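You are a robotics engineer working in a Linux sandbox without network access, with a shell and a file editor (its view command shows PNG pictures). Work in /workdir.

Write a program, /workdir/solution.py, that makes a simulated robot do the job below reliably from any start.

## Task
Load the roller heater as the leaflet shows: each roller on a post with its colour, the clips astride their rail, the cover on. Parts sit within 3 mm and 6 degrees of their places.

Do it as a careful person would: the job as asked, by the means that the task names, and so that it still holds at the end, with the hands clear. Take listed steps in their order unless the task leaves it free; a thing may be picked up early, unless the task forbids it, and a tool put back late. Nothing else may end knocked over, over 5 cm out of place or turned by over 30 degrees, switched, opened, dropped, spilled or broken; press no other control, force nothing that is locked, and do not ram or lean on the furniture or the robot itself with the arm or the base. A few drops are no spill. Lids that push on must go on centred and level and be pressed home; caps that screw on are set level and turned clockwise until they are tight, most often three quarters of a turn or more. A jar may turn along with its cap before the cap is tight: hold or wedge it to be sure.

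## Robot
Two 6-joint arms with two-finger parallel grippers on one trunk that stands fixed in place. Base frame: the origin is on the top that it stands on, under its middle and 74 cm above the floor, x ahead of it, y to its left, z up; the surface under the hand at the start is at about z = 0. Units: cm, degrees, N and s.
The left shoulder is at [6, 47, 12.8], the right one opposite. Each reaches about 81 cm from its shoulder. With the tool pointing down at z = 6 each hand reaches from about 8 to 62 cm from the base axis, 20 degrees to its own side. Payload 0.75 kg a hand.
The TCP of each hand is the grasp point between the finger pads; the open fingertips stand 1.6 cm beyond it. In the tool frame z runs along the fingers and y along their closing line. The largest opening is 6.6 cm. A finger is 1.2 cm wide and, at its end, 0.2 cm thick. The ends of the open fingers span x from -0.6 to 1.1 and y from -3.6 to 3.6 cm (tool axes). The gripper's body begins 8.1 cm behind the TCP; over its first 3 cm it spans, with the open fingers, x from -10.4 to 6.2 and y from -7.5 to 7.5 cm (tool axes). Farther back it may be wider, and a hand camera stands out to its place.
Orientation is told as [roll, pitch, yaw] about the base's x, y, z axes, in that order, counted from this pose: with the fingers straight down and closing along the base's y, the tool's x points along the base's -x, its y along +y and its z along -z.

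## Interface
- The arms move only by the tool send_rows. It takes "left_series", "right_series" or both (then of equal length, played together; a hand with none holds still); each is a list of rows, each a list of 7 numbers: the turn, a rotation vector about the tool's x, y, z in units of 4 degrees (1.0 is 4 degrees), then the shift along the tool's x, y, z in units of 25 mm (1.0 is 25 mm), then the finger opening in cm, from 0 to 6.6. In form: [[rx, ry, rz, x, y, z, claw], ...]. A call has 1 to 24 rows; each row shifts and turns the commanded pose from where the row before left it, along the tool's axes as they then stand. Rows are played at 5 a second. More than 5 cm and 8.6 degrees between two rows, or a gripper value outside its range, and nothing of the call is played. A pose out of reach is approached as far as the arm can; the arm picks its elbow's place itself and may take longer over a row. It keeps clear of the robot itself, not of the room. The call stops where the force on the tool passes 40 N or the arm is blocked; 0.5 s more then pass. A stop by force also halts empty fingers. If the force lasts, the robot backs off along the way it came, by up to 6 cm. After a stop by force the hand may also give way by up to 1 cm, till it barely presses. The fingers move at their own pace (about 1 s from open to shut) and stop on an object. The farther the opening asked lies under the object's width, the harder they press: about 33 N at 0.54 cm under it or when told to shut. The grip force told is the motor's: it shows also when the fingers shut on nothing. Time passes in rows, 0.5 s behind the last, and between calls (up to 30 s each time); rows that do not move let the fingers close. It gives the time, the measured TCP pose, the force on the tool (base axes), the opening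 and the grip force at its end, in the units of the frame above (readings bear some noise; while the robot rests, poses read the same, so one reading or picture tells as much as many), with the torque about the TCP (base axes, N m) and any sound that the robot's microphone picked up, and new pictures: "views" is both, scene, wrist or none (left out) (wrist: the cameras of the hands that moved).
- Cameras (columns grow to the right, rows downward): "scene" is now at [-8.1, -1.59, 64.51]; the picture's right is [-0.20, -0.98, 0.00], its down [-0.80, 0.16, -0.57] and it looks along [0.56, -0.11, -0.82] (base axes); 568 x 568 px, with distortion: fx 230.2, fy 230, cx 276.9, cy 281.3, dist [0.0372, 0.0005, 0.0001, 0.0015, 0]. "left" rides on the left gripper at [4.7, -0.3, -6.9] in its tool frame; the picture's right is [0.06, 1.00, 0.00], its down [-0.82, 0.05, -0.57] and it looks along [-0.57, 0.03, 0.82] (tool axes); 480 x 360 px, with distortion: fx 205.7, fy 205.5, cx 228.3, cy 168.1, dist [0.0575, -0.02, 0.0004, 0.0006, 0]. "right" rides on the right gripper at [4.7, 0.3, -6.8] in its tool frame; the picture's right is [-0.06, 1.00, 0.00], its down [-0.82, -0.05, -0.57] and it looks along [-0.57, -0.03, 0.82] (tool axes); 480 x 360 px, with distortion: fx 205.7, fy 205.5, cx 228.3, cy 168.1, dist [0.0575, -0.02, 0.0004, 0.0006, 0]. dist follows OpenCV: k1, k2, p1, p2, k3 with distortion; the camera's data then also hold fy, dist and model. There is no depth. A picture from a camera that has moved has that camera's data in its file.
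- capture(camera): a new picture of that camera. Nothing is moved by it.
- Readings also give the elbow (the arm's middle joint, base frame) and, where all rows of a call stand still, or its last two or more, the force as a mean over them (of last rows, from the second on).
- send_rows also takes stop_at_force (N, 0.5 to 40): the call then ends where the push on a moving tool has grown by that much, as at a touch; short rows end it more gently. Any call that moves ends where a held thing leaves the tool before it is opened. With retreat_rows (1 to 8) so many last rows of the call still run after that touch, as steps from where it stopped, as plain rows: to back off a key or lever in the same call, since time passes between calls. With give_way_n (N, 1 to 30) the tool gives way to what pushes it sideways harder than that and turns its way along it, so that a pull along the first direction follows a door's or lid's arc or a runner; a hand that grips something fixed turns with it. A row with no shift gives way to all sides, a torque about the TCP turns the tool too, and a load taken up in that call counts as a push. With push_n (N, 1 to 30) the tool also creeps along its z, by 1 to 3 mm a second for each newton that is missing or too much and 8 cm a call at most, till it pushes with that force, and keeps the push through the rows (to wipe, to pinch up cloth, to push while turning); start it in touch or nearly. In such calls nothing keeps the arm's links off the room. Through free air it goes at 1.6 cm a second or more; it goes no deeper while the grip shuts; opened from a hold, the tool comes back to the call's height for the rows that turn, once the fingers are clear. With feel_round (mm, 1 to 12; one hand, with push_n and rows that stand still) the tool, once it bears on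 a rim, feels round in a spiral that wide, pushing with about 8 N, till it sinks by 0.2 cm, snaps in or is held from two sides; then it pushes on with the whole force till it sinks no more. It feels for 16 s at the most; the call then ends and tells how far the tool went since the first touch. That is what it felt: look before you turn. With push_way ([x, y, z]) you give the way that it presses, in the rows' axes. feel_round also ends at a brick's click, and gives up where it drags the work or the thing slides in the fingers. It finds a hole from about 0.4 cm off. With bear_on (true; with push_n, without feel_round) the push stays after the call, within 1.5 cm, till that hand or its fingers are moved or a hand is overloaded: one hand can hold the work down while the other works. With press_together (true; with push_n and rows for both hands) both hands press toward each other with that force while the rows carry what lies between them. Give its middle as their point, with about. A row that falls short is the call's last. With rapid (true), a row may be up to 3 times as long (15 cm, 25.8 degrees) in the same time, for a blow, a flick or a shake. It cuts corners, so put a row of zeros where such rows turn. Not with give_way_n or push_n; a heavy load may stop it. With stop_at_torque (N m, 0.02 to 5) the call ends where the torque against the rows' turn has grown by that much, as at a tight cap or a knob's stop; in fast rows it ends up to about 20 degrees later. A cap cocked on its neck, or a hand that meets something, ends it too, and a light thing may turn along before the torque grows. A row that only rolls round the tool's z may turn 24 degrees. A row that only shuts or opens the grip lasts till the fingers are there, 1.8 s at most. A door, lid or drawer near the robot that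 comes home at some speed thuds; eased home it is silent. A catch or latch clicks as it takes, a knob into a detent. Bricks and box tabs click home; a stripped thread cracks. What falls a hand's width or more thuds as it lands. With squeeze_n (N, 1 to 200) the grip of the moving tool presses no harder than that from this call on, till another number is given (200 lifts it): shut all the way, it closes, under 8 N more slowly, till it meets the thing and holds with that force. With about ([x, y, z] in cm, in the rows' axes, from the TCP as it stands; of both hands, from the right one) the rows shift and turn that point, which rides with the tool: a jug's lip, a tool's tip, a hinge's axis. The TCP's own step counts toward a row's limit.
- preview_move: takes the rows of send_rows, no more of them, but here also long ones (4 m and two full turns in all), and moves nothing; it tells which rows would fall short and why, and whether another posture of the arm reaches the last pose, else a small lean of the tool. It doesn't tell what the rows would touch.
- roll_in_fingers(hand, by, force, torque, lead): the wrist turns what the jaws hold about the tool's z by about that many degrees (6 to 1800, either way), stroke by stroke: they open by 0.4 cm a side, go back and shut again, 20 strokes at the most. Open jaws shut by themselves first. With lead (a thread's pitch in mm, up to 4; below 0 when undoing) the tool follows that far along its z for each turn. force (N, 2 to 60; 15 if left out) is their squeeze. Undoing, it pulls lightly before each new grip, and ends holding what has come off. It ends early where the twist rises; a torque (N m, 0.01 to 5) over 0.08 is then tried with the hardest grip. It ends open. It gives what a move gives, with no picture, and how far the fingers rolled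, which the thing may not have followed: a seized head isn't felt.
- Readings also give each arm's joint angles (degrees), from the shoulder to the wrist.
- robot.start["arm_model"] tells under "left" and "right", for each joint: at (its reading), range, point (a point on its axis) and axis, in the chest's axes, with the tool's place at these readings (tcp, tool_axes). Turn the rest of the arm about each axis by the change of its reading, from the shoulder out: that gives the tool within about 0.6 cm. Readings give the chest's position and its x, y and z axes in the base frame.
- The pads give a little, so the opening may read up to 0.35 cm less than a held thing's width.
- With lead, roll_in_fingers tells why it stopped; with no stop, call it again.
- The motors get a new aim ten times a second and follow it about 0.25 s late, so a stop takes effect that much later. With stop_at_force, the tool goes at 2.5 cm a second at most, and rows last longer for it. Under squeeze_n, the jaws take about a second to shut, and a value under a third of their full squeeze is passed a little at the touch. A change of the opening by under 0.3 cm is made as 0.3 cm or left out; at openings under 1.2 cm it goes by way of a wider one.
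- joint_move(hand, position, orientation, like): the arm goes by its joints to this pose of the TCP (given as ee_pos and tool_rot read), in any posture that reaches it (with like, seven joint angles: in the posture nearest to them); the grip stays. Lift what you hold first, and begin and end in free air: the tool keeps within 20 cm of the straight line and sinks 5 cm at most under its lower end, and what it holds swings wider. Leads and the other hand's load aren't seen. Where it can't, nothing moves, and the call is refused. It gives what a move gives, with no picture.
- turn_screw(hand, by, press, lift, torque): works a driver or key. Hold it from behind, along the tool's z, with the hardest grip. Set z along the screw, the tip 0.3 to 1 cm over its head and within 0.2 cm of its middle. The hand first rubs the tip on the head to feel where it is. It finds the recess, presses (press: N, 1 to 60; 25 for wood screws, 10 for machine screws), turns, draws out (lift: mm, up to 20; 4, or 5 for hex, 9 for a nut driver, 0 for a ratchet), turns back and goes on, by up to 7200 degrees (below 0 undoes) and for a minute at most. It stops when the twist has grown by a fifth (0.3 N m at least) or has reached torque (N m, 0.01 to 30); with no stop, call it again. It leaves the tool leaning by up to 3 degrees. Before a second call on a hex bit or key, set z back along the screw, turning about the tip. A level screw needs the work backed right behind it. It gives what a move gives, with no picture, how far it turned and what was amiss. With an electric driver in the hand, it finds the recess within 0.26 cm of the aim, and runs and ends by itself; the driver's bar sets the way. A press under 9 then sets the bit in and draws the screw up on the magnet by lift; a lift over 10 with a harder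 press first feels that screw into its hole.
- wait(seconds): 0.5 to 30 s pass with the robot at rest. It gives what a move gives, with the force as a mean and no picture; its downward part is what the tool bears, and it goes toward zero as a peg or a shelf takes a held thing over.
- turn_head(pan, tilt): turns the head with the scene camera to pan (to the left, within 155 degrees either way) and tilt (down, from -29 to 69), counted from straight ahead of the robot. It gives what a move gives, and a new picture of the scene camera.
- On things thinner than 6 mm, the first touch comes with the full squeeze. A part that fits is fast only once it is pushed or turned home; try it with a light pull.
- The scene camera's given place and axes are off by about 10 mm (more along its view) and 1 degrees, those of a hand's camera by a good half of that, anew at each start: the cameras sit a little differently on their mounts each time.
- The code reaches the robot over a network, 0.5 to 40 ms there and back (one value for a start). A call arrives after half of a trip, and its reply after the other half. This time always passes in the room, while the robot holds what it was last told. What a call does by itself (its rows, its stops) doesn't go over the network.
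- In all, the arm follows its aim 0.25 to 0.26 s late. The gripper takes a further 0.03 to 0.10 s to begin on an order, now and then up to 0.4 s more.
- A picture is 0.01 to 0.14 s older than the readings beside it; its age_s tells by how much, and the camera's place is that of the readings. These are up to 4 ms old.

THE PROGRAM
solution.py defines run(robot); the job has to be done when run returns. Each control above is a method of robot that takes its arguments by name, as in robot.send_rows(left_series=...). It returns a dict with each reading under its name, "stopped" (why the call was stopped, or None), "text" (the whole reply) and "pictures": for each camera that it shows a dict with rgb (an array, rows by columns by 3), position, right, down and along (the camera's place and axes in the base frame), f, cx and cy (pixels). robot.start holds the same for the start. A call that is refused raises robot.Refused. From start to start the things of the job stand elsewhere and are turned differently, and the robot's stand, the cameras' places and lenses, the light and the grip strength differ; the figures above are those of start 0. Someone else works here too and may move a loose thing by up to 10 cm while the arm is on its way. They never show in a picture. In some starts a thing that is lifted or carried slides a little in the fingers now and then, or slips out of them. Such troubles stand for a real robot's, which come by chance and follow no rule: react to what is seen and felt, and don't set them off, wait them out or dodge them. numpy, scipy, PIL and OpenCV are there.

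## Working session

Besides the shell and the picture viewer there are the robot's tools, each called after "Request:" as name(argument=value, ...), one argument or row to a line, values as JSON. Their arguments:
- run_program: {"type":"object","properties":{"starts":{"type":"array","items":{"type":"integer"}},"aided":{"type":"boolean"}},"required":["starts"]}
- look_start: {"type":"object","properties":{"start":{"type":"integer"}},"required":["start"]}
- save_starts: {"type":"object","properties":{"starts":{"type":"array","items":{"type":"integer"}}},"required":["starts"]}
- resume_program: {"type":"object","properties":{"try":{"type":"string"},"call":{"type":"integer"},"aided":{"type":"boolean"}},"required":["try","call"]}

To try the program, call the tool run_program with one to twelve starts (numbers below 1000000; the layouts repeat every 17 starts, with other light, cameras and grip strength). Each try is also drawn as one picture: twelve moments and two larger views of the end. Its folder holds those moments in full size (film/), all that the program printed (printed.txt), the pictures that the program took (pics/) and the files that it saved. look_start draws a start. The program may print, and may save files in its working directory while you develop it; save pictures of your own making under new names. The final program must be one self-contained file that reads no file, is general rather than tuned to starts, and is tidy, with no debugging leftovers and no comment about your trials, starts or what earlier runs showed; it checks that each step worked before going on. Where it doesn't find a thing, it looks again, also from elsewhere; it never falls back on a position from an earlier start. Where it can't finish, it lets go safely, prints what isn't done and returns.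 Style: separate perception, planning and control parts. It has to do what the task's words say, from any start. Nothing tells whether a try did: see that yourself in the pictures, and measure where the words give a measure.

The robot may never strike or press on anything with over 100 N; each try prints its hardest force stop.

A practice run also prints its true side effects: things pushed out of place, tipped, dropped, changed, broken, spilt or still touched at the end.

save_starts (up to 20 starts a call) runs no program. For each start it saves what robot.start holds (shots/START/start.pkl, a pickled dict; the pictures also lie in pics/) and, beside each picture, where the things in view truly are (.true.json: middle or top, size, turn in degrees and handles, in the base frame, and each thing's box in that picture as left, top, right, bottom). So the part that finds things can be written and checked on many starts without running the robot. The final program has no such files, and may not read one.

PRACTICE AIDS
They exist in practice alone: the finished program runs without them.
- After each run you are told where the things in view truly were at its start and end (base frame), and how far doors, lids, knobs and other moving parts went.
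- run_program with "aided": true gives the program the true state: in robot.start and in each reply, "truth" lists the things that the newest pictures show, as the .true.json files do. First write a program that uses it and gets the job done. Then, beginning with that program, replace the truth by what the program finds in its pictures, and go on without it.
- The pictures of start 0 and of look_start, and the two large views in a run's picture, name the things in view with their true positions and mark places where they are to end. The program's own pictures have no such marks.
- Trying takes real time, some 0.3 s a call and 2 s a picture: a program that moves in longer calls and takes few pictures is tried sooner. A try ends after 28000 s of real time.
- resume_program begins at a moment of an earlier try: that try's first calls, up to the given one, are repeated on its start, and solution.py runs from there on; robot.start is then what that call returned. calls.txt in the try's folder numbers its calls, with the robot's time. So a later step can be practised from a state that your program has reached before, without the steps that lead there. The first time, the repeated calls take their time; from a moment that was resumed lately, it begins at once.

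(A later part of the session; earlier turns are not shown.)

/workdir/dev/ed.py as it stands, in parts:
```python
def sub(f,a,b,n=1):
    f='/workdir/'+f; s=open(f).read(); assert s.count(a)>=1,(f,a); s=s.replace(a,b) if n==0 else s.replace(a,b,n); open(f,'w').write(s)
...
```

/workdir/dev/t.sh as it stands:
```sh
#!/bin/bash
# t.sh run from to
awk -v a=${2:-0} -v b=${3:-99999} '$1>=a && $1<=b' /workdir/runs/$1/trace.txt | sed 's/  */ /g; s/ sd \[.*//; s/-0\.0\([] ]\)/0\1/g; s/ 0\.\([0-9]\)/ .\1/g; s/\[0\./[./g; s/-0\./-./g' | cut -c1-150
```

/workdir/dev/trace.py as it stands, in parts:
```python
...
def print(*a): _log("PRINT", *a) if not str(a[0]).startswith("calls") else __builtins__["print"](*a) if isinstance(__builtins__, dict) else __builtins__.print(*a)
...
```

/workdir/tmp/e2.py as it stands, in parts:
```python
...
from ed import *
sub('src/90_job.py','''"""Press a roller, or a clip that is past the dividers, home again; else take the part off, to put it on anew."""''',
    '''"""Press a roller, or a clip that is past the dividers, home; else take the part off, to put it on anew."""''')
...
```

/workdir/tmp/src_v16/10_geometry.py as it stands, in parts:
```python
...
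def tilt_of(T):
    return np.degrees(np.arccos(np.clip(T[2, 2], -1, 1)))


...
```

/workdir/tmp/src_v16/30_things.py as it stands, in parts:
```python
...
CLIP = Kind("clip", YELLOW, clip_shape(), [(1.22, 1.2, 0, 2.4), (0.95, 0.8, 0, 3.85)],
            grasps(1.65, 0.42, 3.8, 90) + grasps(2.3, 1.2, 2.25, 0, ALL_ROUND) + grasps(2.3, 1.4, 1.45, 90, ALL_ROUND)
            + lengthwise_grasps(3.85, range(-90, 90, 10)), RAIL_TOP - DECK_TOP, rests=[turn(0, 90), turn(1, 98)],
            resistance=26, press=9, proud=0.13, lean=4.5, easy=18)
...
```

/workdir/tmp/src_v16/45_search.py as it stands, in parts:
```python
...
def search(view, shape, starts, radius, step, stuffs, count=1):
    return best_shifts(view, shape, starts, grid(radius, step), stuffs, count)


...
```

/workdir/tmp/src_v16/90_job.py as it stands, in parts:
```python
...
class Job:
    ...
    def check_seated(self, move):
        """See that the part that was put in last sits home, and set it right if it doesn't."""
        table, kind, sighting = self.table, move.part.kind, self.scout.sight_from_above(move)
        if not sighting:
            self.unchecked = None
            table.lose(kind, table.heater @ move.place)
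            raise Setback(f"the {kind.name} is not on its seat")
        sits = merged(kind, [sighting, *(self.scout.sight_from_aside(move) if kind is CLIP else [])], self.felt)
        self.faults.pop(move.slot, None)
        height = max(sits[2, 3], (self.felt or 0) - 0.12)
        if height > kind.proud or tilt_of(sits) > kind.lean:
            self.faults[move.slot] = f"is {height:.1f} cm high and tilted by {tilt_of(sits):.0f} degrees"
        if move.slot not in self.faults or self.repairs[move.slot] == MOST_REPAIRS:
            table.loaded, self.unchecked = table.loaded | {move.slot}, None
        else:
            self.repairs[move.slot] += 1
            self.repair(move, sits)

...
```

```bash
cd /workdir && dev/t.sh 056_start186 272 286 | cut -c1-150; for r in $(ls runs | grep -E '^0(4[0-9]|5[0-9])_'); do f=runs/$r/trace.txt; [ -f $f ] || continue; grep -n "STOPPED.*held thing left" $f | while IFS= read -r l; do n=${l%%:*}; row=$(echo "$l" | grep -oE 'row [0-9]+'); prev=$(head -$((n-1)) $f | tail -1 | awk '{print $2,$3}'); what=$(head -$n $f | grep PLAN | tail -1 | cut -d, -f2,3,7 | tr -d "'"); nxt=$(tail -n +$n $f | grep -m1 -E 'EXAMINE' >/dev/null; tail -n +$n $f | grep -m1 PLAN | cut -d, -f2,3,6 | tr -d "'"); echo "$r $(echo "$l" | awk '{print $2}') $row after[$prev] |$what ->$nxt"; done; done | sed 's/  */ /g' | cut -c1-190
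```

```text
 272 go l [36.97 18.03 5.95] miss [.0 .0 .3] [.01 .05 -.03] b0.3 F [0 -2 5] w 5.3
 273 find large purple roller 55/119 s0.83 at [33.34 16.26 2.70] yaw 129.6 tilt 91.1 d [.1 .5 0][-.20 -.03 .05]
 274 go l [37.16 17.87 4.25] miss [0 -.1 .3] [-.04 -.01 .10] b0.3 F [-0 -1 5] w 5.3
 275 go l [37.31 17.85 3.61] miss [.2 .3 0] [-.15 -.07 -.06] b0.1 F [1 -2 6] w 5.3
 276 go l [37.30 17.80 2.95] miss [.2 .3 -.3] [-.12 -.10 -.04] b0.2 F [2 -1 5] w 5.3
 277 go l [37.06 17.68 2.46] miss [-.2 -.3 -.2] [.13 -.02 .17] b0.4 F [-8 7 2] w 5.3
 278 fingers .0 -> 3.55
 279 STOPPED stopped in row 13 (left hand): the held thing left the tool; the commanded pose is now the measured one
 279 SETBACK the left arm stopped short: stopped in row 13 (left hand): the held thing left the tool; the commanded pose is now the measured one
 279 PRINT the left arm stopped short: stopped in row 13 (left hand): the held thing left the tool; the commanded pose is now the measured one
 279 RECOVER
 280 fingers .0 -> .0
 281 fingers .7 -> .59
 282 go l [37.33 17.49 20.32] miss [.9 1.1 .2] [-.10 .02 -.82] b0.0 F [0 -1 -8] w .59
 283 SURVEY
 283 EXAMINE
 284 SETBACK the left arm stopped short: out of reach
 284 PRINT the left arm stopped short: out of reach
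 284 RECOVER
 285 SURVEY
 286 go l [26.74 23.72 26.08] miss [.2 .2 .4] [-.14 .05 -.08] b0.0 F [8 -9 5] w 6.55
040_start117 57 row 10 after[fingers 0.0] | large purple roller, [25.9 36.3 3.9], slot -> large purple roller, [41.3 13.7 3.9], pitch 0
042_start121 STOPPED row 13 after[fingers 0.0] | cover, [38.6 -37.2 9.6], slot -> cover, [38.9 -37.0 9.7], pitch 0
042_start124 169 row 10 after[fingers 0.0] | large purple roller, [46.7 29.4 3.9], slot -> large purple roller, [47.0 29.0 3.6], pitch 0
042_start124 196 row 8 after[fingers 0.0] | large purple roller, [47.0 29.0 3.6], slot -> large purple roller, [47.3 28.8 3.6], pitch 16
043_start121 67 row 7 after[fingers 0.0] | large purple roller, [32.6 15.8 3.9], slot -> large purple roller, [42.7 21.1 3.9], pitch 24
044_start124 STOPPED row 11 after[fingers 0.0] | cover, [42.4 -31.5 9.6], slot -> cover, [43.2 -32.4 9.3], pitch 16
045_start136 77 row 7 after[fingers 0.0] | large purple roller, [37.4 -4.1 3.4], slot -> large purple roller, [37.2 -4.0 3.9], pitch 8
045_start136 258 row 10 after[fingers 0.0] | medium pink roller, [28.5 10.5 3.9], slot -> medium pink roller, [29.0 10.7 3.9], pitch 24
049_start138 102 row 13 after[fingers 0.0] | large purple roller, [42.6 21.1 3.9], slot -> large purple roller, [24.7 23.4 3.9], pitch 24
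049_start138 128 row 9 after[fingers 0.0] | large purple roller, [24.7 23.4 3.9], slot -> large purple roller, [20.7 31.8 3.9], pitch 24
049_start139 201 row 7 after[fingers 0.0] | large purple roller, [25.9 36.2 3.9], slot -> large purple roller, [26.1 36.2 3.6], pitch 8
049_start140 168 row 8 after[fingers 0.0] | large purple roller, [46.2 36.9 3.9], slot -> large purple roller, [59.0 36.6 1.9], pitch 55
049_start140 228 row 9 after[fingers 0.0] | large purple roller, [14.0 16.0 3.3], slot -> large purple roller, [13.7 15.8 3.9], pitch 8
052_start156 184 row 8 after[fingers 0.0] | large purple roller, [33.7 19.6 3.9], slot -> large purple roller, [25.9 36.3 3.9], pitch 24
052_start166 775 row 5 after[SEAT ] | cover, held, slot -> cover, [43.0 7.6 9.6], pitch 16
052_start168 57 row 12 after[fingers 0.0] | large purple roller, [25.9 36.3 3.9], slot -> large purple roller, [41.5 13.5 3.9], pitch 0
054_start149 62 row 3 after[go r] | clip, held, slot -> clip, held, pitch 16
055_start178 721 row 7 after[fingers 0.0] | cover, [42.9 -35.0 9.6], slot -> cover, [43.1 -34.7 9.6], pitch 0
055_start180 216 row 7 after[fingers 0.0] | medium pink roller, [35.9 37.4 3.9], slot -> medium pink roller, [23.3 21.0 3.9], pitch 0
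055_start200 73 row 7 after[fingers 0.0] | large purple roller, [26.4 36.1 3.9], slot -> large purple roller, [40.7 21.8 3.9], pitch 0
056_start177 94 row 8 after[fingers 0.0] | large purple roller, [25.7 36.4 3.9], slot -> large purple roller, [25.9 36.2 3.8], pitch 0
056_start186 124 row 8 after[fingers 0.0] | large purple roller, [31.7 16.2 3.9], slot -> large purple roller, [44.0 24.2 3.9], pitch 0
056_start186 279 row 13 after[fingers 0.0] | large purple roller, [36.5 17.4 2.3], slot ->
```

```bash
cd /workdir && dev/tx.sh 056_start181 'PLAN.*held|SETBACK|SITS 1[0-3]|SEEN 1[0-3]|pressed|TAMP|REPAIR' | awk '$1>440' | cut -c1-150; grep -n "CLIP = \|proud\|lean" src/30_things.py
```

```text
 451 PLAN ('right', 'small green roller', 'held', 'grasp', 0, 'pitch 0', 'slot', 9, '[6.7 -3.8 5.0]', 'tilt 0', 'cost .4')
 462 pressed to 7 N, left -.13 miss [-.00 -.05] push 0 max 1
 467 pressed to 26 N, left -.13 miss [.08 -.02] push 0 max 1
 468 pressed to 7 N, left .74 miss [.02 -.13] push 10 max 10
 486 PLAN ('right', 'clip', 'held', 'grasp', 0, 'pitch 0', 'slot', 13, '[10.4 4.5 5.0]', 'tilt 0', 'cost .9')
 510 pressed to 26 N, left .07 miss [-.04 -.01] push 18 max 18
 517 pressed to 26 N, left .38 miss [-.14 -.03] push 28 max 28
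 517 pressed to 26 N, left 1.30 miss [-.14 -.03] push 28 max 28
 521 SEEN 13 [-4.9 .1 .1][-.03 -.13 .53] eye [0 -.3 1.0]
 523 SEEN 13 [-4.7 -.7 -2.0][.15 -.09 .64] eye [.6 0 .8]
 523 SITS 13 [-5.7 -.6 -.5][-.00 -.12 .47] n 2 felt .5
 542 PLAN ('right', 'clip', 'held', 'grasp', 0, 'pitch 0', 'slot', None, '[44.0 -22.0 .0]', 'tilt 0', 'cost 7.1')
 551 pressed to 4 N, left .47 miss [-.10 -.09] push 5 max 5
 568 PLAN ('right', 'clip', 'held', 'grasp', 0, 'pitch 0', 'slot', 13, '[10.4 4.5 5.0]', 'tilt 0', 'cost .9')
 592 pressed to 26 N, left .04 miss [-.02 .00] push 18 max 18
 596 pressed to 26 N, left .04 miss [.06 .02] push 16 max 18
 600 pressed to 26 N, left .67 miss [.06 -.02] push 26 max 26
 604 SEEN 13 [-1.3 -.8 .3][-.03 .02 .21] eye [-.1 -.3 1.0]
 606 SEEN 13 [-1.6 -2.0 -.2][.09 .03 -.01] eye [.6 0 .8]
 606 SITS 13 [-1.7 -1.5 .0][.02 .05 -.05] n 2 felt -.13
 620 PLAN ('right', 'clip', 'held', 'grasp', 0, 'pitch 8', 'slot', 12, '[10.4 1.5 5.0]', 'tilt 0', 'cost .8')
 641 pressed to 26 N, left -.08 miss [.02 .04] push 6 max 7
 646 pressed to 26 N, left -.00 miss [.01 -.03] push 7 max 8
 650 pressed to 17 N, left .81 miss [-.02 .03] push 20 max 20
 654 SEEN 12 [-1.8 -.2 .4][-.02 -.01 .21] eye [0 -.3 .9]
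 656 SEEN 12 [-2.2 -1.8 0][.11 .10 .02] eye [.6 0 .8]
 656 SITS 12 [-2.2 -1.0 .1][.02 .09 -.06] n 2 felt .01
 670 PLAN ('right', 'clip', 'held', 'grasp', 0, 'pitch 0', 'slot', 11, '[10.4 -1.5 5.0]', 'tilt 0', 'cost 1.8')
 698 pressed to 26 N, left .04 miss [.04 -.01] push 18 max 18
 703 pressed to 26 N, left .05 miss [.02 -.02] push 18 max 18
 706 pressed to 26 N, left .76 miss [.05 -.03] push 27 max 27
 710 SEEN 11 [-.7 .4 .5][-.03 .06 .20] eye [0 -.3 1.0]
 712 SEEN 11 [-2.7 -1.9 -.2][.11 .03 .04] eye [.6 0 .8]
 712 SITS 11 [-2.3 -.9 -.1][.02 .05 -.02] n 2 felt -.04
 726 PLAN ('right', 'clip', 'held', 'grasp', 0, 'pitch 24', 'slot', 10, '[10.4 -4.5 5.0]', 'tilt 0', 'cost 4.3')
 746 pressed to 26 N, left -.05 miss [.09 -.01] push 12 max 14
 751 pressed to 26 N, left .45 miss [.07 -.00] push 24 max 24
 751 pressed to 26 N, left 1.37 miss [.07 -.00] push 24 max 24
 755 SEEN 10 [-1.6 -1.5 1.3][.01 .03 .92] eye [0 -.4 .9]
 757 SEEN 10 [-2.0 -.9 .6][.29 .15 .97] eye [.6 0 .8]
 757 SITS 10 [-2.3 -1.5 1.1][.03 .16 .65] n 2 felt .57
 772 PLAN ('right', 'clip', 'held', 'grasp', 0, 'pitch 24', 'slot', None, '[46.0 -18.0 .0]', 'tilt 0', 'cost 9.5')
 774 SETBACK the clip has shifted in the hand
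 776 PLAN ('right', 'clip', 'held', 'grasp', 0, 'pitch 21', 'slot', None, '[44.0 -20.0 .0]', 'tilt 0', 'cost 9.7')
 786 pressed to 4 N, left .45 miss [-.13 -.12] push 4 max 4
 803 PLAN ('right', 'clip', 'held', 'grasp', 0, 'pitch 8', 'slot', 10, '[10.4 -4.5 5.0]', 'tilt 0', 'cost 2.6')
 824 pressed to 26 N, left -.02 miss [.08 .07] push 14 max 15
 829 pressed to 26 N, left -.01 miss [-.02 .03] push 15 max 15
 832 pressed to 24 N, left .80 miss [-.00 .03] push 26 max 26
 836 SEEN 10 [-1.2 0 -.4][-.00 -.05 .46] eye [0 -.3 .9]
 838 SEEN 10 [-2.1 -.9 -.2][.16 .05 .23] eye [.6 0 .8]
 838 SITS 10 [-1.7 -.4 -.5][.03 .06 .10] n 2 felt -.0
 850 PLAN ('right', 'cover', 'held', 'grasp', 0, 'pitch 0', 'slot', 14, '[.0 .0 4.3]', 'tilt 0', 'cost .9')
 860 pressed to 7 N, left .04 miss [-.02 -.01] push 0 max 0
 860 pressed to 26 N, left .02 miss [-.02 -.01] push 0 max 0
 862 pressed to 6 N, left .68 miss [-.09 -.06] push 10 max 10
87:    proud       the height over its seat beyond which it is set right
88:    lean        the tilt on its seat beyond which it is set right
95:                 resistance=7, press=6, proud=0.23, lean=3.5, easy=35):
98:        self.proud, self.lean, self.easy = proud, lean, easy
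127:CLIP = Kind("clip", YELLOW, clip_shape(), [(1.22, 1.2, 0, 2.4), (0.95, 0.8, 0, 3.85)],
130:            resistance=26, press=9, proud=0.13, lean=4.5, easy=18)
132:             grasps(1.45, 1.1, COVER_TOP + 1.1), DECK_TOP - RIM_TOP, lean=1.2)
```

```bash
cd /workdir && cat tmp/seen.py; ls runs/056_start181; sed -n 75,135p src/30_things.py
```

```text
import glob,re,sys,numpy as np
N=r'(-?[\d.]+)'
for f in sorted(sum((glob.glob('runs/%s*/trace.txt'%p) for p in sys.argv[1:]),[])):
    print('==',f.split('/')[1]); seen=[]; slide=None; hist=[]; pitch=side=None
    for l in open(f):
        m=re.search(r"PLAN .*'clip', 'held'.*pitch (\d+)",l)
        if m: pitch=m[1]
        m=re.search(r'sidestep \[\S+ (\S+)',l)
        if m: side=m[1]
        m=re.search(r'pressed to .* max (\d+)',l)
        if m: hist.append(m[1])
        m=re.search(r'SEEN (1[0-3]) (None|\[%s %s \S+\]\[%s %s %s\] eye \[%s %s \S+\])'%((N,)*7),l)
        if m: seen.append('None' if m[2]=='None' else '(%s|y%s z%s e%s,%s)'%(m[3],m[6],m[7],m[8],m[9]))
        m=re.search(r'^\s*(\d+)\s+SITS (1[0-3]) \[%s %s \S+\]\[%s %s %s\] n \d felt (\S+)'%((N,)*5),l)
        if m:
            s='%s s%s p%s a%s F%s felt%s => z%s y%s x%s t%s,%s  %s'%(m[1],m[2],pitch,side,'/'.join(hist[-3:-1]),m[8],m[7],m[6],m[5],m[3],m[4],''.join(seen))
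            print(re.sub(r'(?<!\d)0\.','.',s).replace('-.0,','0,').replace('-.0)','0)')); seen=[]
calls.pkl
calls.txt
film
film.png
pics
printed.txt
solution.py
trace.txt
def is_lengthwise(grasp):
    return abs(grasp.tool[2, 1]) > 0.9


class Kind:
    """A sort of part.

    blocks      its bulk, as (half x, half y, radius, top) of rounded prisms
    entry       the height over its seat at which it meets its post, rail or deck
    rests       the ways that it can lie on the table, other than upright
    resistance  the force that it may take to get past the entry
    press       the force that presses it home, beyond what it takes to slide
    proud       the height over its seat beyond which it is set right
    lean        the tilt on its seat beyond which it is set right
    easy        the hand's tilt at its seat that costs 1 in a plan
    shows_at    about the height of its coloured middle, however it has fallen
    turns       the turns about its axis that leave it as it is
    """

    def __init__(self, name, stuff, shape, blocks, grasps, entry, rests=(),
                 resistance=7, press=6, proud=0.23, lean=3.5, easy=35):
        self.name, self.stuff, self.shape, self.blocks = name, stuff, shape, np.array(blocks, float)
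        self.grasps, self.entry, self.resistance, self.press = grasps, entry, resistance, press
        self.proud, self.lean, self.easy = proud, lean, easy
        self.round, self.shows_at = not self.blocks[:, :2].any(), 1.3 if rests else shape.middle[2]
        self.turns = np.array([upright(0, 0, 0, angle) for angle in range(0, 360, 10 if self.round else 180)])
        lying = [pose(R, -R @ shape.middle) for R in rests]
        self.rests = [shifted(T, -self.span(T)[0] * Z) for T in lying]

    def corners(self, place):
        """Points that mark out the part's bulk."""
        ring = np.array([turn(2, angle)[:, 0] for angle in range(0, 360, 30)])
        bulk = [np.sign(ring.round(3)) * [half_x, half_y, 0] + radius * ring + z * Z
                for (half_x, half_y, radius, top), low in zip(self.blocks, (0, self.blocks[0, 3])) for z in (low, top)]
        return apply(place, np.concatenate(bulk))

    def span(self, place):
        """The heights of the part's lowest and highest points."""
        heights = self.corners(place)[:, 2]
        return heights.min(), heights.max()


def roller_kind(name, colour, radius):
    width, height = 2 * radius - 0.17, ROLLER_HEIGHT - 2.1
    return Kind(name, colour, roller_shape(colour, radius), [(0, 0, radius, ROLLER_HEIGHT)],
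                grasps(width, 1.7, height) + grasps(width, 1.15, height, 0, ALL_ROUND)
                + lengthwise_grasps(ROLLER_HEIGHT, [0]), POST_TOP - DECK_TOP, rests=[turn(1, 90)])


ROLLERS = LARGE, MEDIUM, SMALL = (roller_kind("large purple roller", PURPLE, 1.85),
                                  roller_kind("medium pink roller", PINK, 1.415),
                                  roller_kind("small green roller", GREEN, 1.125))
CLIP = Kind("clip", YELLOW, clip_shape(), [(1.22, 1.2, 0, 2.4), (0.95, 0.8, 0, 3.85)],
            grasps(1.65, 0.42, 3.8, 90) + grasps(2.3, 1.2, 2.25, 0, ALL_ROUND) + grasps(2.3, 1.4, 1.45, 90, ALL_ROUND)
            + lengthwise_grasps(3.85, range(-90, 90, 10)), RAIL_TOP - DECK_TOP, rests=[turn(0, 90), turn(1, 98)],
            resistance=26, press=9, proud=0.13, lean=4.5, easy=18)
COVER = Kind("cover", MAROON, cover_shape(), [(13.3, 7.3, 0, COVER_TOP), (3.5, 0.8, 0, COVER_TOP + 2)],
             grasps(1.45, 1.1, COVER_TOP + 1.1), DECK_TOP - RIM_TOP, lean=1.2)
KINDS = (*ROLLERS, CLIP, COVER)  # in the leaflet's order

# What goes where, in the heater's frame.
```

```bash
cd /workdir && for r in runs/055_* runs/056_*; do echo -n "$(basename $r): "; sed 's/  */ /g; s/\[ /[/g' $r/trace.txt | grep -E "SITS 1[0-3]" | python3 -c "
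import sys,re
o=[]
for l in sys.stdin:
    m=re.search(r'SITS (\d+) \[(\S+) (\S+) (\S+?) ?\]\[(\S+) (\S+) (\S+?) ?\] n (\d) felt (\S+)',l)
    o.append('%s:z%s/f%s'%(m[1],m[7],m[9]))
print(' '.join(o).replace('0.','.'))"; done
```

```text
055_start175: 11:z-.06/f-.01 10:z.13/f.06 10:z-.07/fNone 12:z-.08/f.07 13:z-.04/f-.06
055_start178: 12:z-.29/f-.12 11:z-.04/f.05 10:z-.06/f-.06 13:z-.05/fNone
055_start180: 11:z-.04/f-.05 10:z-.06/f-.07 12:z.03/f-.04 13:z-.04/f-.11
055_start183: 12:z-.10/f-.1 11:z-.06/f.02 10:z.01/f.01 13:z-.02/f.16
055_start184: 13:z.00/f-.1 12:z-.20/f-.07 11:z-.07/f-.1 10:z.63/fNone 10:z-.06/f-.03
055_start200: 13:z-.07/f.02 12:z-.05/f.0 11:z-.02/f.01 10:z-.02/f-.0
056_start170: 10:z-.05/f.04 11:z-.15/f-.01 12:z-.05/f-.04 13:z-.09/f-.02
056_start171: 10:z.52/f.51 11:z.54/f.54 10:z-.03/f-.08 11:z-.03/f-.1 12:z-.03/f-.04 13:z-.01/f-.04
056_start172: 10:z-.11/f-.03 11:z-.06/f-.1 12:z-.05/f-.05 13:z-.06/f-.01
056_start173: 10:z-.03/f-.03 11:z.50/f.51 11:z-.06/f-.09 12:z-.09/f-.07 13:z-.04/f-.06
056_start174: 13:z-.07/f-.12 12:z-.08/f.06 11:z-.06/f-.06 10:z.42/fNone 10:z-.01/f-.05
056_start176: 10:z-.01/f.02 11:z-.04/f.02 12:z-.04/f.09 13:z-.03/f.06
056_start177: 13:z-.03/f-.02 12:z-.05/f-.03 11:z-.03/f-.04 10:z.24/f.22 10:z-.09/fNone
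056_start179: 13:z-.08/f-.01 12:z-.26/f-.03 10:z-.03/f.0 11:z.39/fNone 11:z-.09/f.1
056_start181: 13:z.47/f.5 13:z-.05/f-.13 12:z-.06/f.01 11:z-.02/f-.04 10:z.65/f.57 10:z.10/f-.0
056_start182: 13:z-.03/fNone 12:z-.08/f-.07 11:z.02/f-.09 10:z-.07/f-.05
056_start185: 13:z-.03/fNone 12:z.03/f.07 11:z.01/f.08 10:z.04/f.03
056_start186: 
```

```bash
cd /workdir && python3 - <<'E'
import sys; sys.path.insert(0,'dev')
from ed import sub
sub('src/90_job.py', """        if height > kind.proud or tilt_of(sits) > kind.lean:
""", """        proud = kind.proud / 2 if kind is CLIP and not self.tamped else kind.proud  # in doubt, a tamp does no harm
        if height > proud or tilt_of(sits) > kind.lean:
""")
E
cat src/10_geometry.py src/20_shape.py; sed -n '1,74p;135,220p' src/30_things.py
```

```text
"""Load a hot-roller heater: rollers on their posts, clips on the rail, cover on.

The file has four parts:
  geometry    poses, the arm's kinematics and the shapes of the things
  perception  finding things in pictures and fitting their edges; calibration
  planning    choosing a hand, a grasp and, where no hand reaches both ends, a stopover
  control     moving the arms, picking, seating, checking, and the job itself
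Lengths are in cm and angles in degrees. A pose is a 4 x 4 matrix.
"""
import copy
import functools
import itertools
from collections import Counter, namedtuple

import cv2
import numpy as np
from scipy.optimize import least_squares
from scipy.spatial.transform import Rotation

# =============================================================================
# Geometry
# =============================================================================

X, Y, Z = np.eye(3)
HANDS = ("left", "right")
SIDE = {"left": 1, "right": -1}
TOOL_DOWN = np.diag([-1.0, 1.0, -1.0])


def unit(v):
    return v / np.maximum(np.linalg.norm(v, axis=-1, keepdims=True), 1e-9)


def wrap(angle, period=360):
    return (angle + period / 2) % period - period / 2


def turn(axis, angle):
    """The rotation about axis 0, 1 or 2."""
    c, s = np.cos(np.radians(angle)), np.sin(np.radians(angle))
    i, j = (axis + 1) % 3, (axis + 2) % 3
    R = np.eye(3)
    R[i, i], R[i, j], R[j, i], R[j, j] = c, -s, s, c
    return R


def pose(R=np.eye(3), p=(0, 0, 0)):
    T = np.eye(4)
    T[:3, :3], T[:3, 3] = R, p
    return T


def upright(x, y, z=0.0, yaw=0.0):
    return pose(turn(2, yaw), (x, y, z))


def inverse(T):
    return pose(T[:3, :3].T, -T[:3, :3].T @ T[:3, 3])


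def apply(T, points):
    return np.asarray(points, float) @ T[:3, :3].T + T[:3, 3]


def shifted(T, by):
    """One pose, or a stack of them, moved without turning."""
    return T + pose(p=by) - np.eye(4)


def turned_about(T, R, pivot):
    return pose(R, pivot - R @ pivot) @ T


def yaw_of(T):
    return np.degrees(np.arctan2(T[1, 0], T[0, 0]))


def tilt_of(T):
    return np.degrees(np.arccos(np.clip(T[2, 2], -1, 1)))


def on_table(T):
    return upright(*T[:2, 3], 0, yaw_of(T))


def apart(A, B):
    """The distance between two poses, seen from above."""
    return np.linalg.norm(A[:2, 3] - B[:2, 3])


def from_twist(x):
    """A pose from a rotation vector (radians) and a shift."""
    return pose(Rotation.from_rotvec(x[:3]).as_matrix(), x[3:])


def to_twist(T):
    return np.r_[Rotation.from_matrix(T[:3, :3]).as_rotvec(), T[:3, 3]]


def differ(A, B, distance, angle):
    change = to_twist(inverse(A) @ B)
    return np.linalg.norm(change[3:]) > distance or np.linalg.norm(change[:3]) > np.radians(angle)


def adjoint(T):
    """Carries a small twist from the frame T into the frame that T is given in."""
    R = T[:3, :3]
    return np.block([[R, np.zeros((3, 3))], [np.cross(T[:3, 3], R.T).T, R]])


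def spread(turns, shifts):
    """The covariance of a twist with these deviations about and along the axes."""
    return np.diag(np.r_[np.radians(turns) * np.ones(3), np.multiply(shifts, np.ones(3))] ** 2)


# ---- The arm ----------------------------------------------------------------

UPPER_ARM, FOREARM, WRIST_TO_TCP = np.array([6.0, 0.0, 30.0]), 30.0, 19.97
FLANGE = turn(1, 90)


def shoulder(hand):
    return np.array([6.0, 47.0 * SIDE[hand], 12.8])


def forward_kinematics(hand, q):
    upper = turn(2, q[0]) @ turn(1, q[1])
    fore = upper @ turn(1, q[2] - 90)
    R = fore @ turn(0, q[3]) @ turn(1, q[4]) @ turn(0, q[5]) @ FLANGE
    return pose(R, shoulder(hand) + upper @ UPPER_ARM + fore[:, 0] * FOREARM + R[:, 2] * WRIST_TO_TCP)


def inverse_kinematics(hand, T):
    """The joint angles for one tool pose or for a stack of them; out of reach the arm is straight."""
    wrist = T[..., :3, 3] - T[..., :3, 2] * WRIST_TO_TCP - shoulder(hand)
    x, y, z = np.moveaxis(wrist, -1, 0)
    upper, crook = np.linalg.norm(UPPER_ARM), np.arctan2(UPPER_ARM[0], UPPER_ARM[2])
    bend = np.arccos(np.clip((x * x + y * y + z * z - upper ** 2 - FOREARM ** 2) / (2 * upper * FOREARM), -1, 1))
    rise = np.arctan2(z, np.hypot(x, y)) + np.arctan2(FOREARM * np.sin(bend), upper + FOREARM * np.cos(bend))
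    a1, dip = np.arctan2(y, x), bend - rise
    ahead = np.stack([np.cos(a1) * np.cos(dip), np.sin(a1) * np.cos(dip), -np.sin(dip)], -1)
    across = np.stack([-np.sin(a1), np.cos(a1), 0 * a1], -1)
    M = np.stack([ahead, across, np.cross(ahead, across)], -2) @ T[..., :3, :3] @ FLANGE.T
    return np.degrees(np.stack([a1, np.pi / 2 - crook - rise, bend + crook,
                                np.arctan2(M[..., 1, 0], -M[..., 2, 0]),
                                np.arccos(np.clip(M[..., 0, 0], -1, 1)),
                                np.arctan2(M[..., 0, 1], M[..., 0, 2])], -1))


def tool_pose(position, yaw=0.0, pitch=0.0):
    """Fingers down, turned by yaw, then pitched so that they point away from the camera's side."""
    return pose(turn(2, yaw) @ turn(1, -pitch) @ TOOL_DOWN, position)


def read_tool_pose(reply, hand):
    R = Rotation.from_euler("xyz", reply[hand + "_tool_rot"], degrees=True).as_matrix()
    return pose(R @ TOOL_DOWN, reply[hand + "_ee_pos"])


def read_camera_pose(picture):
    u, _, vt = np.linalg.svd(np.array([picture["right"], picture["down"], picture["along"]]).T)
    return pose(u @ vt, picture["position"])


# ---- Shapes -----------------------------------------------------------------

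STUFFS = ("nothing", "purple", "pink", "green", "yellow", "maroon", "dark", "white", "metal", "clear")
NOTHING, PURPLE, PINK, GREEN, YELLOW, MAROON, DARK, WHITE, METAL, CLEAR = range(len(STUFFS))
ANYTHING = tuple(range(len(STUFFS)))


class Shape:
    """Solids, which may hide each other, and points on their edges, to be matched to a picture.

    An edge point shows on the outline if the outline's normal lies between its two face
    normals. Rounding is the radius that the edge is rounded with; slack is how far it may
    lie off its place, for edges of loose parts.
    """

    def __init__(self):
        self.boxes, self.cylinders, self.edges = [], [], []

    def edge(self, points, along, face_a, face_b, stuff, rounding=0.0, beyond=ANYTHING, side=0, slack=0.0):
        n = len(points)
        vectors = [np.broadcast_to(np.asarray(v, float), (n, 3)) for v in (points, along, face_a, face_b)]
        allowed = np.isin(ANYTHING, beyond) & (np.array(ANYTHING) != stuff)
        self.edges.append((*vectors, np.full(n, stuff), np.full(n, rounding), np.tile(allowed, (n, 1)),
                           np.full(n, side), np.full(n, slack)))

    def line(self, a, b, count, *faces_and_stuff, **more):
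        a, b = np.array(a, float), np.array(b, float)
        self.edge(a + (np.arange(count)[:, None] + 0.5) / count * (b - a), unit(b - a), *faces_and_stuff, **more)

    def circle(self, centre, radius, count, face, stuff, **more):
        angle = np.arange(count) * 2 * np.pi / count
        out = np.stack([np.cos(angle), np.sin(angle), 0 * angle], 1)
        self.edge(centre + out * radius, np.cross(Z, out), out, face, stuff, **more)

    def flanks(self, x, y, z0, z1, radius, count, stuff, **more):
        for side in (-1, 1):
            self.line((x, y, z0), (x, y, z1), count, 0 * Z, 0 * Z, stuff, rounding=radius, side=side, **more)

    def cylinder(self, x, y, z0, z1, radius, stuff):
        self.cylinders.append((x, y, z0, z1, radius, stuff))

    def box(self, centre, half, stuff, spacing=None, rounding=0.0, R=np.eye(3), **more):
        centre, half = np.array(centre, float), np.array(half, float)
        self.boxes.append((centre, half, R, stuff))
        for i, sign_a, sign_b in itertools.product(range(3), (-1, 1), (-1, 1)) if spacing else ():
            j, k = (i + 1) % 3, (i + 2) % 3
            a, b = sign_a * R[:, j], sign_b * R[:, k]
            round_by = 0.0 if min(a[2], b[2]) < -0.99 else rounding
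            middle = centre + a * (half[j] - round_by) + b * (half[k] - round_by)
            reach = R[:, i] * (half[i] - rounding)
            self.line(middle - reach, middle + reach, int(np.ceil(2 * half[i] / spacing)), a, b, stuff,
                      rounding=round_by, **more)

    def finish(self):
        (self.points, self.along, self.face_a, self.face_b, self.stuff, self.rounding, self.allowed,
         self.side, self.slack) = (np.concatenate(column) for column in zip(*self.edges))
        self.edges_only = not self.boxes and not self.cylinders
        self.boxes = [np.array(column) for column in zip(*self.boxes)]
        self.cylinders = np.array(self.cylinders).reshape(-1, 6).T
        opaque = self.points[self.stuff != CLEAR]
        self.middle = (opaque.min(0) + opaque.max(0)) / 2
        self.radius = 1.15 * np.linalg.norm(opaque - self.middle, axis=1).max()
        return self

    def outline(self, eye):
        """The edge points as seen from eye, their outward normals, and which may be on the outline."""
        normal = unit(np.cross(self.along, self.points - eye))
        outward = np.sign((normal * (self.face_a + self.face_b)).sum(1))
        normal *= np.where(self.side, self.side, outward)[:, None]
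        shows = ((normal * self.face_a).sum(1) > -0.02) & ((normal * self.face_b).sum(1) > -0.02)
        return self.points + normal * self.rounding[:, None], normal, shows

    def cast(self, eye, through):
        """How far each ray from eye through a point goes, and the stuff that it meets."""
        rays = unit(through - eye)
        enter, leave = [np.full((len(rays), 1), 1e6)], [np.full((len(rays), 1), 2e6)]
        stuffs = [[NOTHING]]
        with np.errstate(all="ignore"):
            if self.boxes:
                centre, half, R, stuff = self.boxes
                origin = np.einsum("bi,bij->bj", eye - centre, R)
                slope = 1 / (rays @ R.transpose(1, 0, 2).reshape(3, -1)).reshape(len(rays), len(R), 3)
                middle, span = -origin * slope, half * np.abs(slope)
                enter.append((middle - span).max(2))
                leave.append((middle + span).min(2))
                stuffs.append(stuff)
            x, y, z0, z1, radius, stuff = self.cylinders
            origin = np.stack([eye[0] - x, eye[1] - y])
            a, b = (rays[:, :2] ** 2).sum(1, keepdims=True), rays[:, :2] @ origin
            root = np.sqrt(b * b - a * ((origin ** 2).sum(0) - radius ** 2))
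            low, high = (z0 - eye[2]) / rays[:, 2:], (z1 - eye[2]) / rays[:, 2:]
            enter.append(np.maximum((-b - root) / a, np.minimum(low, high)))
            leave.append(np.minimum((-b + root) / a, np.maximum(low, high)))
            stuffs.append(stuff.astype(int))
            enter, leave = np.hstack(enter), np.hstack(leave)
            enter = np.where((enter < leave) & (enter > 0), enter, np.inf)
        return enter.min(1), np.concatenate(stuffs)[enter.argmin(1)]


# ---- The things of the job --------------------------------------------------
# Each has its origin in the middle of its foot. The heater's x points to the clip rail,
# a clip's x runs across its rail, and the cover's x runs along its handle.

RIM_TOP, DECK_TOP, RAIL_TOP, POST_TOP = 4.3, 5.0, 7.2, 9.6
RAIL_X, ROLLER_HEIGHT, CLIP_SHOULDER, CLIP_BACK, COVER_TOP = 10.4, 6.2, 2.24, 2.7, 8.2
POST_RADIUS = {PURPLE: 1.0, PINK: 0.72, GREEN: 0.47}


def roller_shape(colour, radius):
    shape, low, high, top = Shape(), 0.53, ROLLER_HEIGHT - 0.55, ROLLER_HEIGHT
    shape.cylinder(0, 0, 0, low, 0.97 * radius, WHITE)
    shape.cylinder(0, 0, low, high, 0.98 * radius, colour)
    shape.cylinder(0, 0, high, top, radius, WHITE)
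    shape.cylinder(0, 0, top, top + 0.01, 0.484 * radius, colour)
    shape.circle(top * Z, 0.484 * radius, 32, 0 * Z, colour)
    shape.circle(top * Z, radius, 28, Z, WHITE, beyond=[NOTHING])
    shape.circle(high * Z, radius, 40, 0 * Z, WHITE, beyond=[colour])
    shape.circle(low * Z, 0.98 * radius, 40, 0 * Z, colour)
    shape.flanks(0, 0, low + 0.2, high - 0.3, 0.98 * radius, 16, colour)
    return shape.finish()


def clip_shape():
    shape = Shape()

    def slab(a, b, half_thick, half_long, y=0.0):
        a, b = np.array([a[0], y, a[1]]), np.array([b[0], y, b[1]])
        along = unit(b - a)
        shape.box((a + b) / 2, (np.linalg.norm(b - a) / 2 + 0.12, half_long, half_thick), YELLOW, spacing=0.24,
                  R=np.c_[along, Y, np.cross(along, Y)])

    slab((-0.49, 2.53), (0.49, 2.53), 0.16, 1.2)
    for s in (-1, 1):
        slab((s * 0.49, 2.53), (s * 1.06, 1.71), 0.16, 1.2)
        slab((s * 1.06, 1.71), (s * 1.06, 0.89), 0.16, 1.2)
        slab((s * 0.45, 2.63), (s * 0.8, 3.72), 0.125, 0.79)
        for y in np.linspace(-0.99, 0.99, 4):
            slab((s * 1.06, 0.89), (s * 0.57, 0.19), 0.16, 0.21, y)
    return shape.finish()


def cover_shape():
    shape = Shape()
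    shape.box((0, 0, COVER_TOP + 1.0), (3.52, 0.78, 1.0), MAROON, spacing=0.21, rounding=0.21)
    half, wall, top = np.array([13.22, 7.2, 0]), 0.14, 8.07 * Z
    for out in (X, Y, -X, -Y):
        along = np.cross(Z, out)
        middle, reach = out * half, along * (half - 0.5)
        shape.box(middle + (top - wall * out) / 2, np.abs(along * half + (top + wall * out) / 2), CLEAR)
        for offset, faces in ((top, (out, Z)), (0, (out, -Z)), (-wall * out, (-out, -Z))):
            shape.line(middle + offset - reach, middle + offset + reach, int(np.abs(reach).sum() / 0.25), *faces, CLEAR)
    return shape.finish()


Grasp = namedtuple("Grasp", "tool pinch width makeshift")
ALL_ROUND = range(-175, 180, 10)


def grasps(width, depth, height, yaw=0, pitches=(0, 8, 16, 24)):
    """Tool poses in a part's frame that pinch it at that height, that far from the TCP along the fingers.

    Grasps from all round are makeshift: they serve only to put the part down somewhere else.
    """
    pinch, tools = np.array([0.28, 0, depth]), [tool_pose((0, 0, 0), yaw, pitch) for pitch in pitches]
    return [Grasp(shifted(tool, height * Z - apply(tool, pinch)), pinch, width, pitches is ALL_ROUND) for tool in tools]


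def lengthwise_grasps(length, pitches):
    """Makeshift grasps on the top and the foot of a part that lies too near to something for any other."""
    return [Grasp(pose(turn(0, roll), length / 2 * Z) @ grasp.tool, grasp.pinch, length - 0.15, True)
            for roll in (-90, 90) for grasp in grasps(length, 1.25, 0, 0, pitches)]


# What goes where, in the heater's frame.
SLOTS = ([(LARGE, upright(-10.2 + 5.0 * k, 3.5, DECK_TOP)) for k in range(4)]
         + [(MEDIUM, upright(-10.6 + 3.8 * k, -3.8, DECK_TOP)) for k in range(3)]
         + [(SMALL, upright(0.5 + 3.1 * k, -3.8, DECK_TOP)) for k in range(3)]
         + [(CLIP, upright(RAIL_X, -4.5 + 3.0 * k, DECK_TOP)) for k in range(4)]
         + [(COVER, upright(0, 0, RIM_TOP))])


@functools.lru_cache(maxsize=4)
def heater_shape(loaded=frozenset()):
    shape = Shape()
    shape.box((0, 0, RIM_TOP / 2), (13.5, 7.5, RIM_TOP / 2), WHITE)
    shape.box((0, 0, (RIM_TOP + DECK_TOP) / 2), (12.9, 6.9, (DECK_TOP - RIM_TOP) / 2), DARK, spacing=0.45,
              rounding=0.26, beyond=[NOTHING, WHITE])
    shape.box((RAIL_X, 0, (DECK_TOP + RAIL_TOP) / 2), (0.26, 6.1, (RAIL_TOP - DECK_TOP) / 2 - 0.02), WHITE,
              spacing=0.45, rounding=0.05, beyond=[DARK])
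    for k in range(-2, 3):
        shape.box((RAIL_X, 3.02 * k, DECK_TOP + 0.4), (0.79, 0.145, 0.4), WHITE, spacing=0.2, rounding=0.05,
                  beyond=[DARK])
    for slot, (kind, seat) in enumerate(SLOTS):
        x, y, z = seat[:3, 3]
        if kind.round and slot in loaded:
            for _, _, low, high, radius, stuff in kind.shape.cylinders.T:
                shape.cylinder(x, y, z + low, z + high, radius + 0.1 * (low < ROLLER_HEIGHT), stuff)
            shape.circle((x, y, z + ROLLER_HEIGHT), -radius, 12, 0 * Z, WHITE, slack=0.2)  # the rim's inner edge
        elif kind.round:
            ring, post = kind.blocks[0, 2] + 0.16, POST_RADIUS[kind.stuff]
            shape.cylinder(x, y, z, z + 0.02, ring, kind.stuff)
            shape.cylinder(x, y, z, POST_TOP, post + 0.03, METAL)
            shape.circle(seat[:3, 3] + 0.02 * Z, ring, 28, 0 * Z, kind.stuff, beyond=[DARK])
            shape.flanks(x, y, z + 2.5, POST_TOP - 0.7, post, 4, METAL, beyond=[DARK])
        elif kind is CLIP and slot in loaded:
            for half_x, half_y, _, top in kind.blocks:
                shape.box((x, y, z + top / 2), (half_x + 0.1, half_y + 0.1, top / 2), YELLOW)
    return shape.finish()


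# ---- The hand ---------------------------------------------------------------

FULLY_OPEN = 6.6
TIP_NEAR, TIP_FAR = np.array([0.81, 0.03, 1.78]), np.array([-0.18, 0.0, 1.69])
OUTER_EDGE, INNER_EDGE = np.array([0.188, 0.483, -1.0]), np.array([-0.369, 0.103, -1.0])


def on_finger(points, side, opening):
    return (np.asarray(points) + opening / 2 * Y) * [1, side, 1]


def finger_shape(opening):
    """The edges of both fingers that the hand's camera sees."""
    shape = Shape()
    for side in (-1, 1):
        near, far, outer, inner = on_finger([TIP_NEAR, TIP_FAR, TIP_NEAR + 3 * OUTER_EDGE,
                                             TIP_FAR + 3.7 * INNER_EDGE], side, opening)
        shape.line(near, outer, 20, X + Z, X + Z, DARK)
        shape.line(near, far, 7, -side * Y, -side * Y, DARK)
        shape.line(far, inner, 24, -side * Y - X, -side * Y - X, DARK)
    return shape.finish()


def finger_outline(side, opening):
    """A polygon round all that one finger may hide from the hand's camera."""
    knee, root = TIP_NEAR + 3.9 * OUTER_EDGE, TIP_FAR + 10.5 * INNER_EDGE
    return on_finger([root, TIP_FAR, TIP_NEAR, knee, knee + [0.3, 14, 0], root + 14 * Y], side, opening)


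# Points a little outside the hand's body, for clearance checks: the fingers' rail, the camera, a bracket, the wrist.
HAND_BODY = np.array([*itertools.product(np.linspace(-2.6, 2.6, 4), np.linspace(-7.8, 7.8, 10), [-6.7]),
                      *((x, y, z) for x, z in ((4.0, -7.0), (5.6, -6.3), (6.8, -7.6)) for y in (-1.2, 1.2)),
                      *((x, y, z) for x, z in ((-6, -10), (-10.9, -8.7), (-12.5, -11.2)) for y in (-2.6, 0, 2.6)),
                      *itertools.product((-4, 4), (-3.5, 3.5), (-12, -17, -22))])


@functools.lru_cache(maxsize=None)
def hand_points(opening):
    """Points on the fingers and round the hand's body."""
    points, opening = list(HAND_BODY), min(opening, FULLY_OPEN)
    for back, side in itertools.product((0, 0.6, 1.2, 1.8, 2.4, 3, 3.6, 4.4, 5.2, 6, 7.5), (-1, 1)):
        xs = np.linspace(max(TIP_FAR[0] - 0.4 * back, -2.6), min(TIP_NEAR[0] + 0.05 * back * (back + 1), 2.7), 3)
        ys = (back * INNER_EDGE[1], min(0.12 + 0.44 * back, 2.7))
        points += [on_finger((x, y, 1.75 - back), side, opening) for x in xs for y in ys]
    return np.array(points)
```

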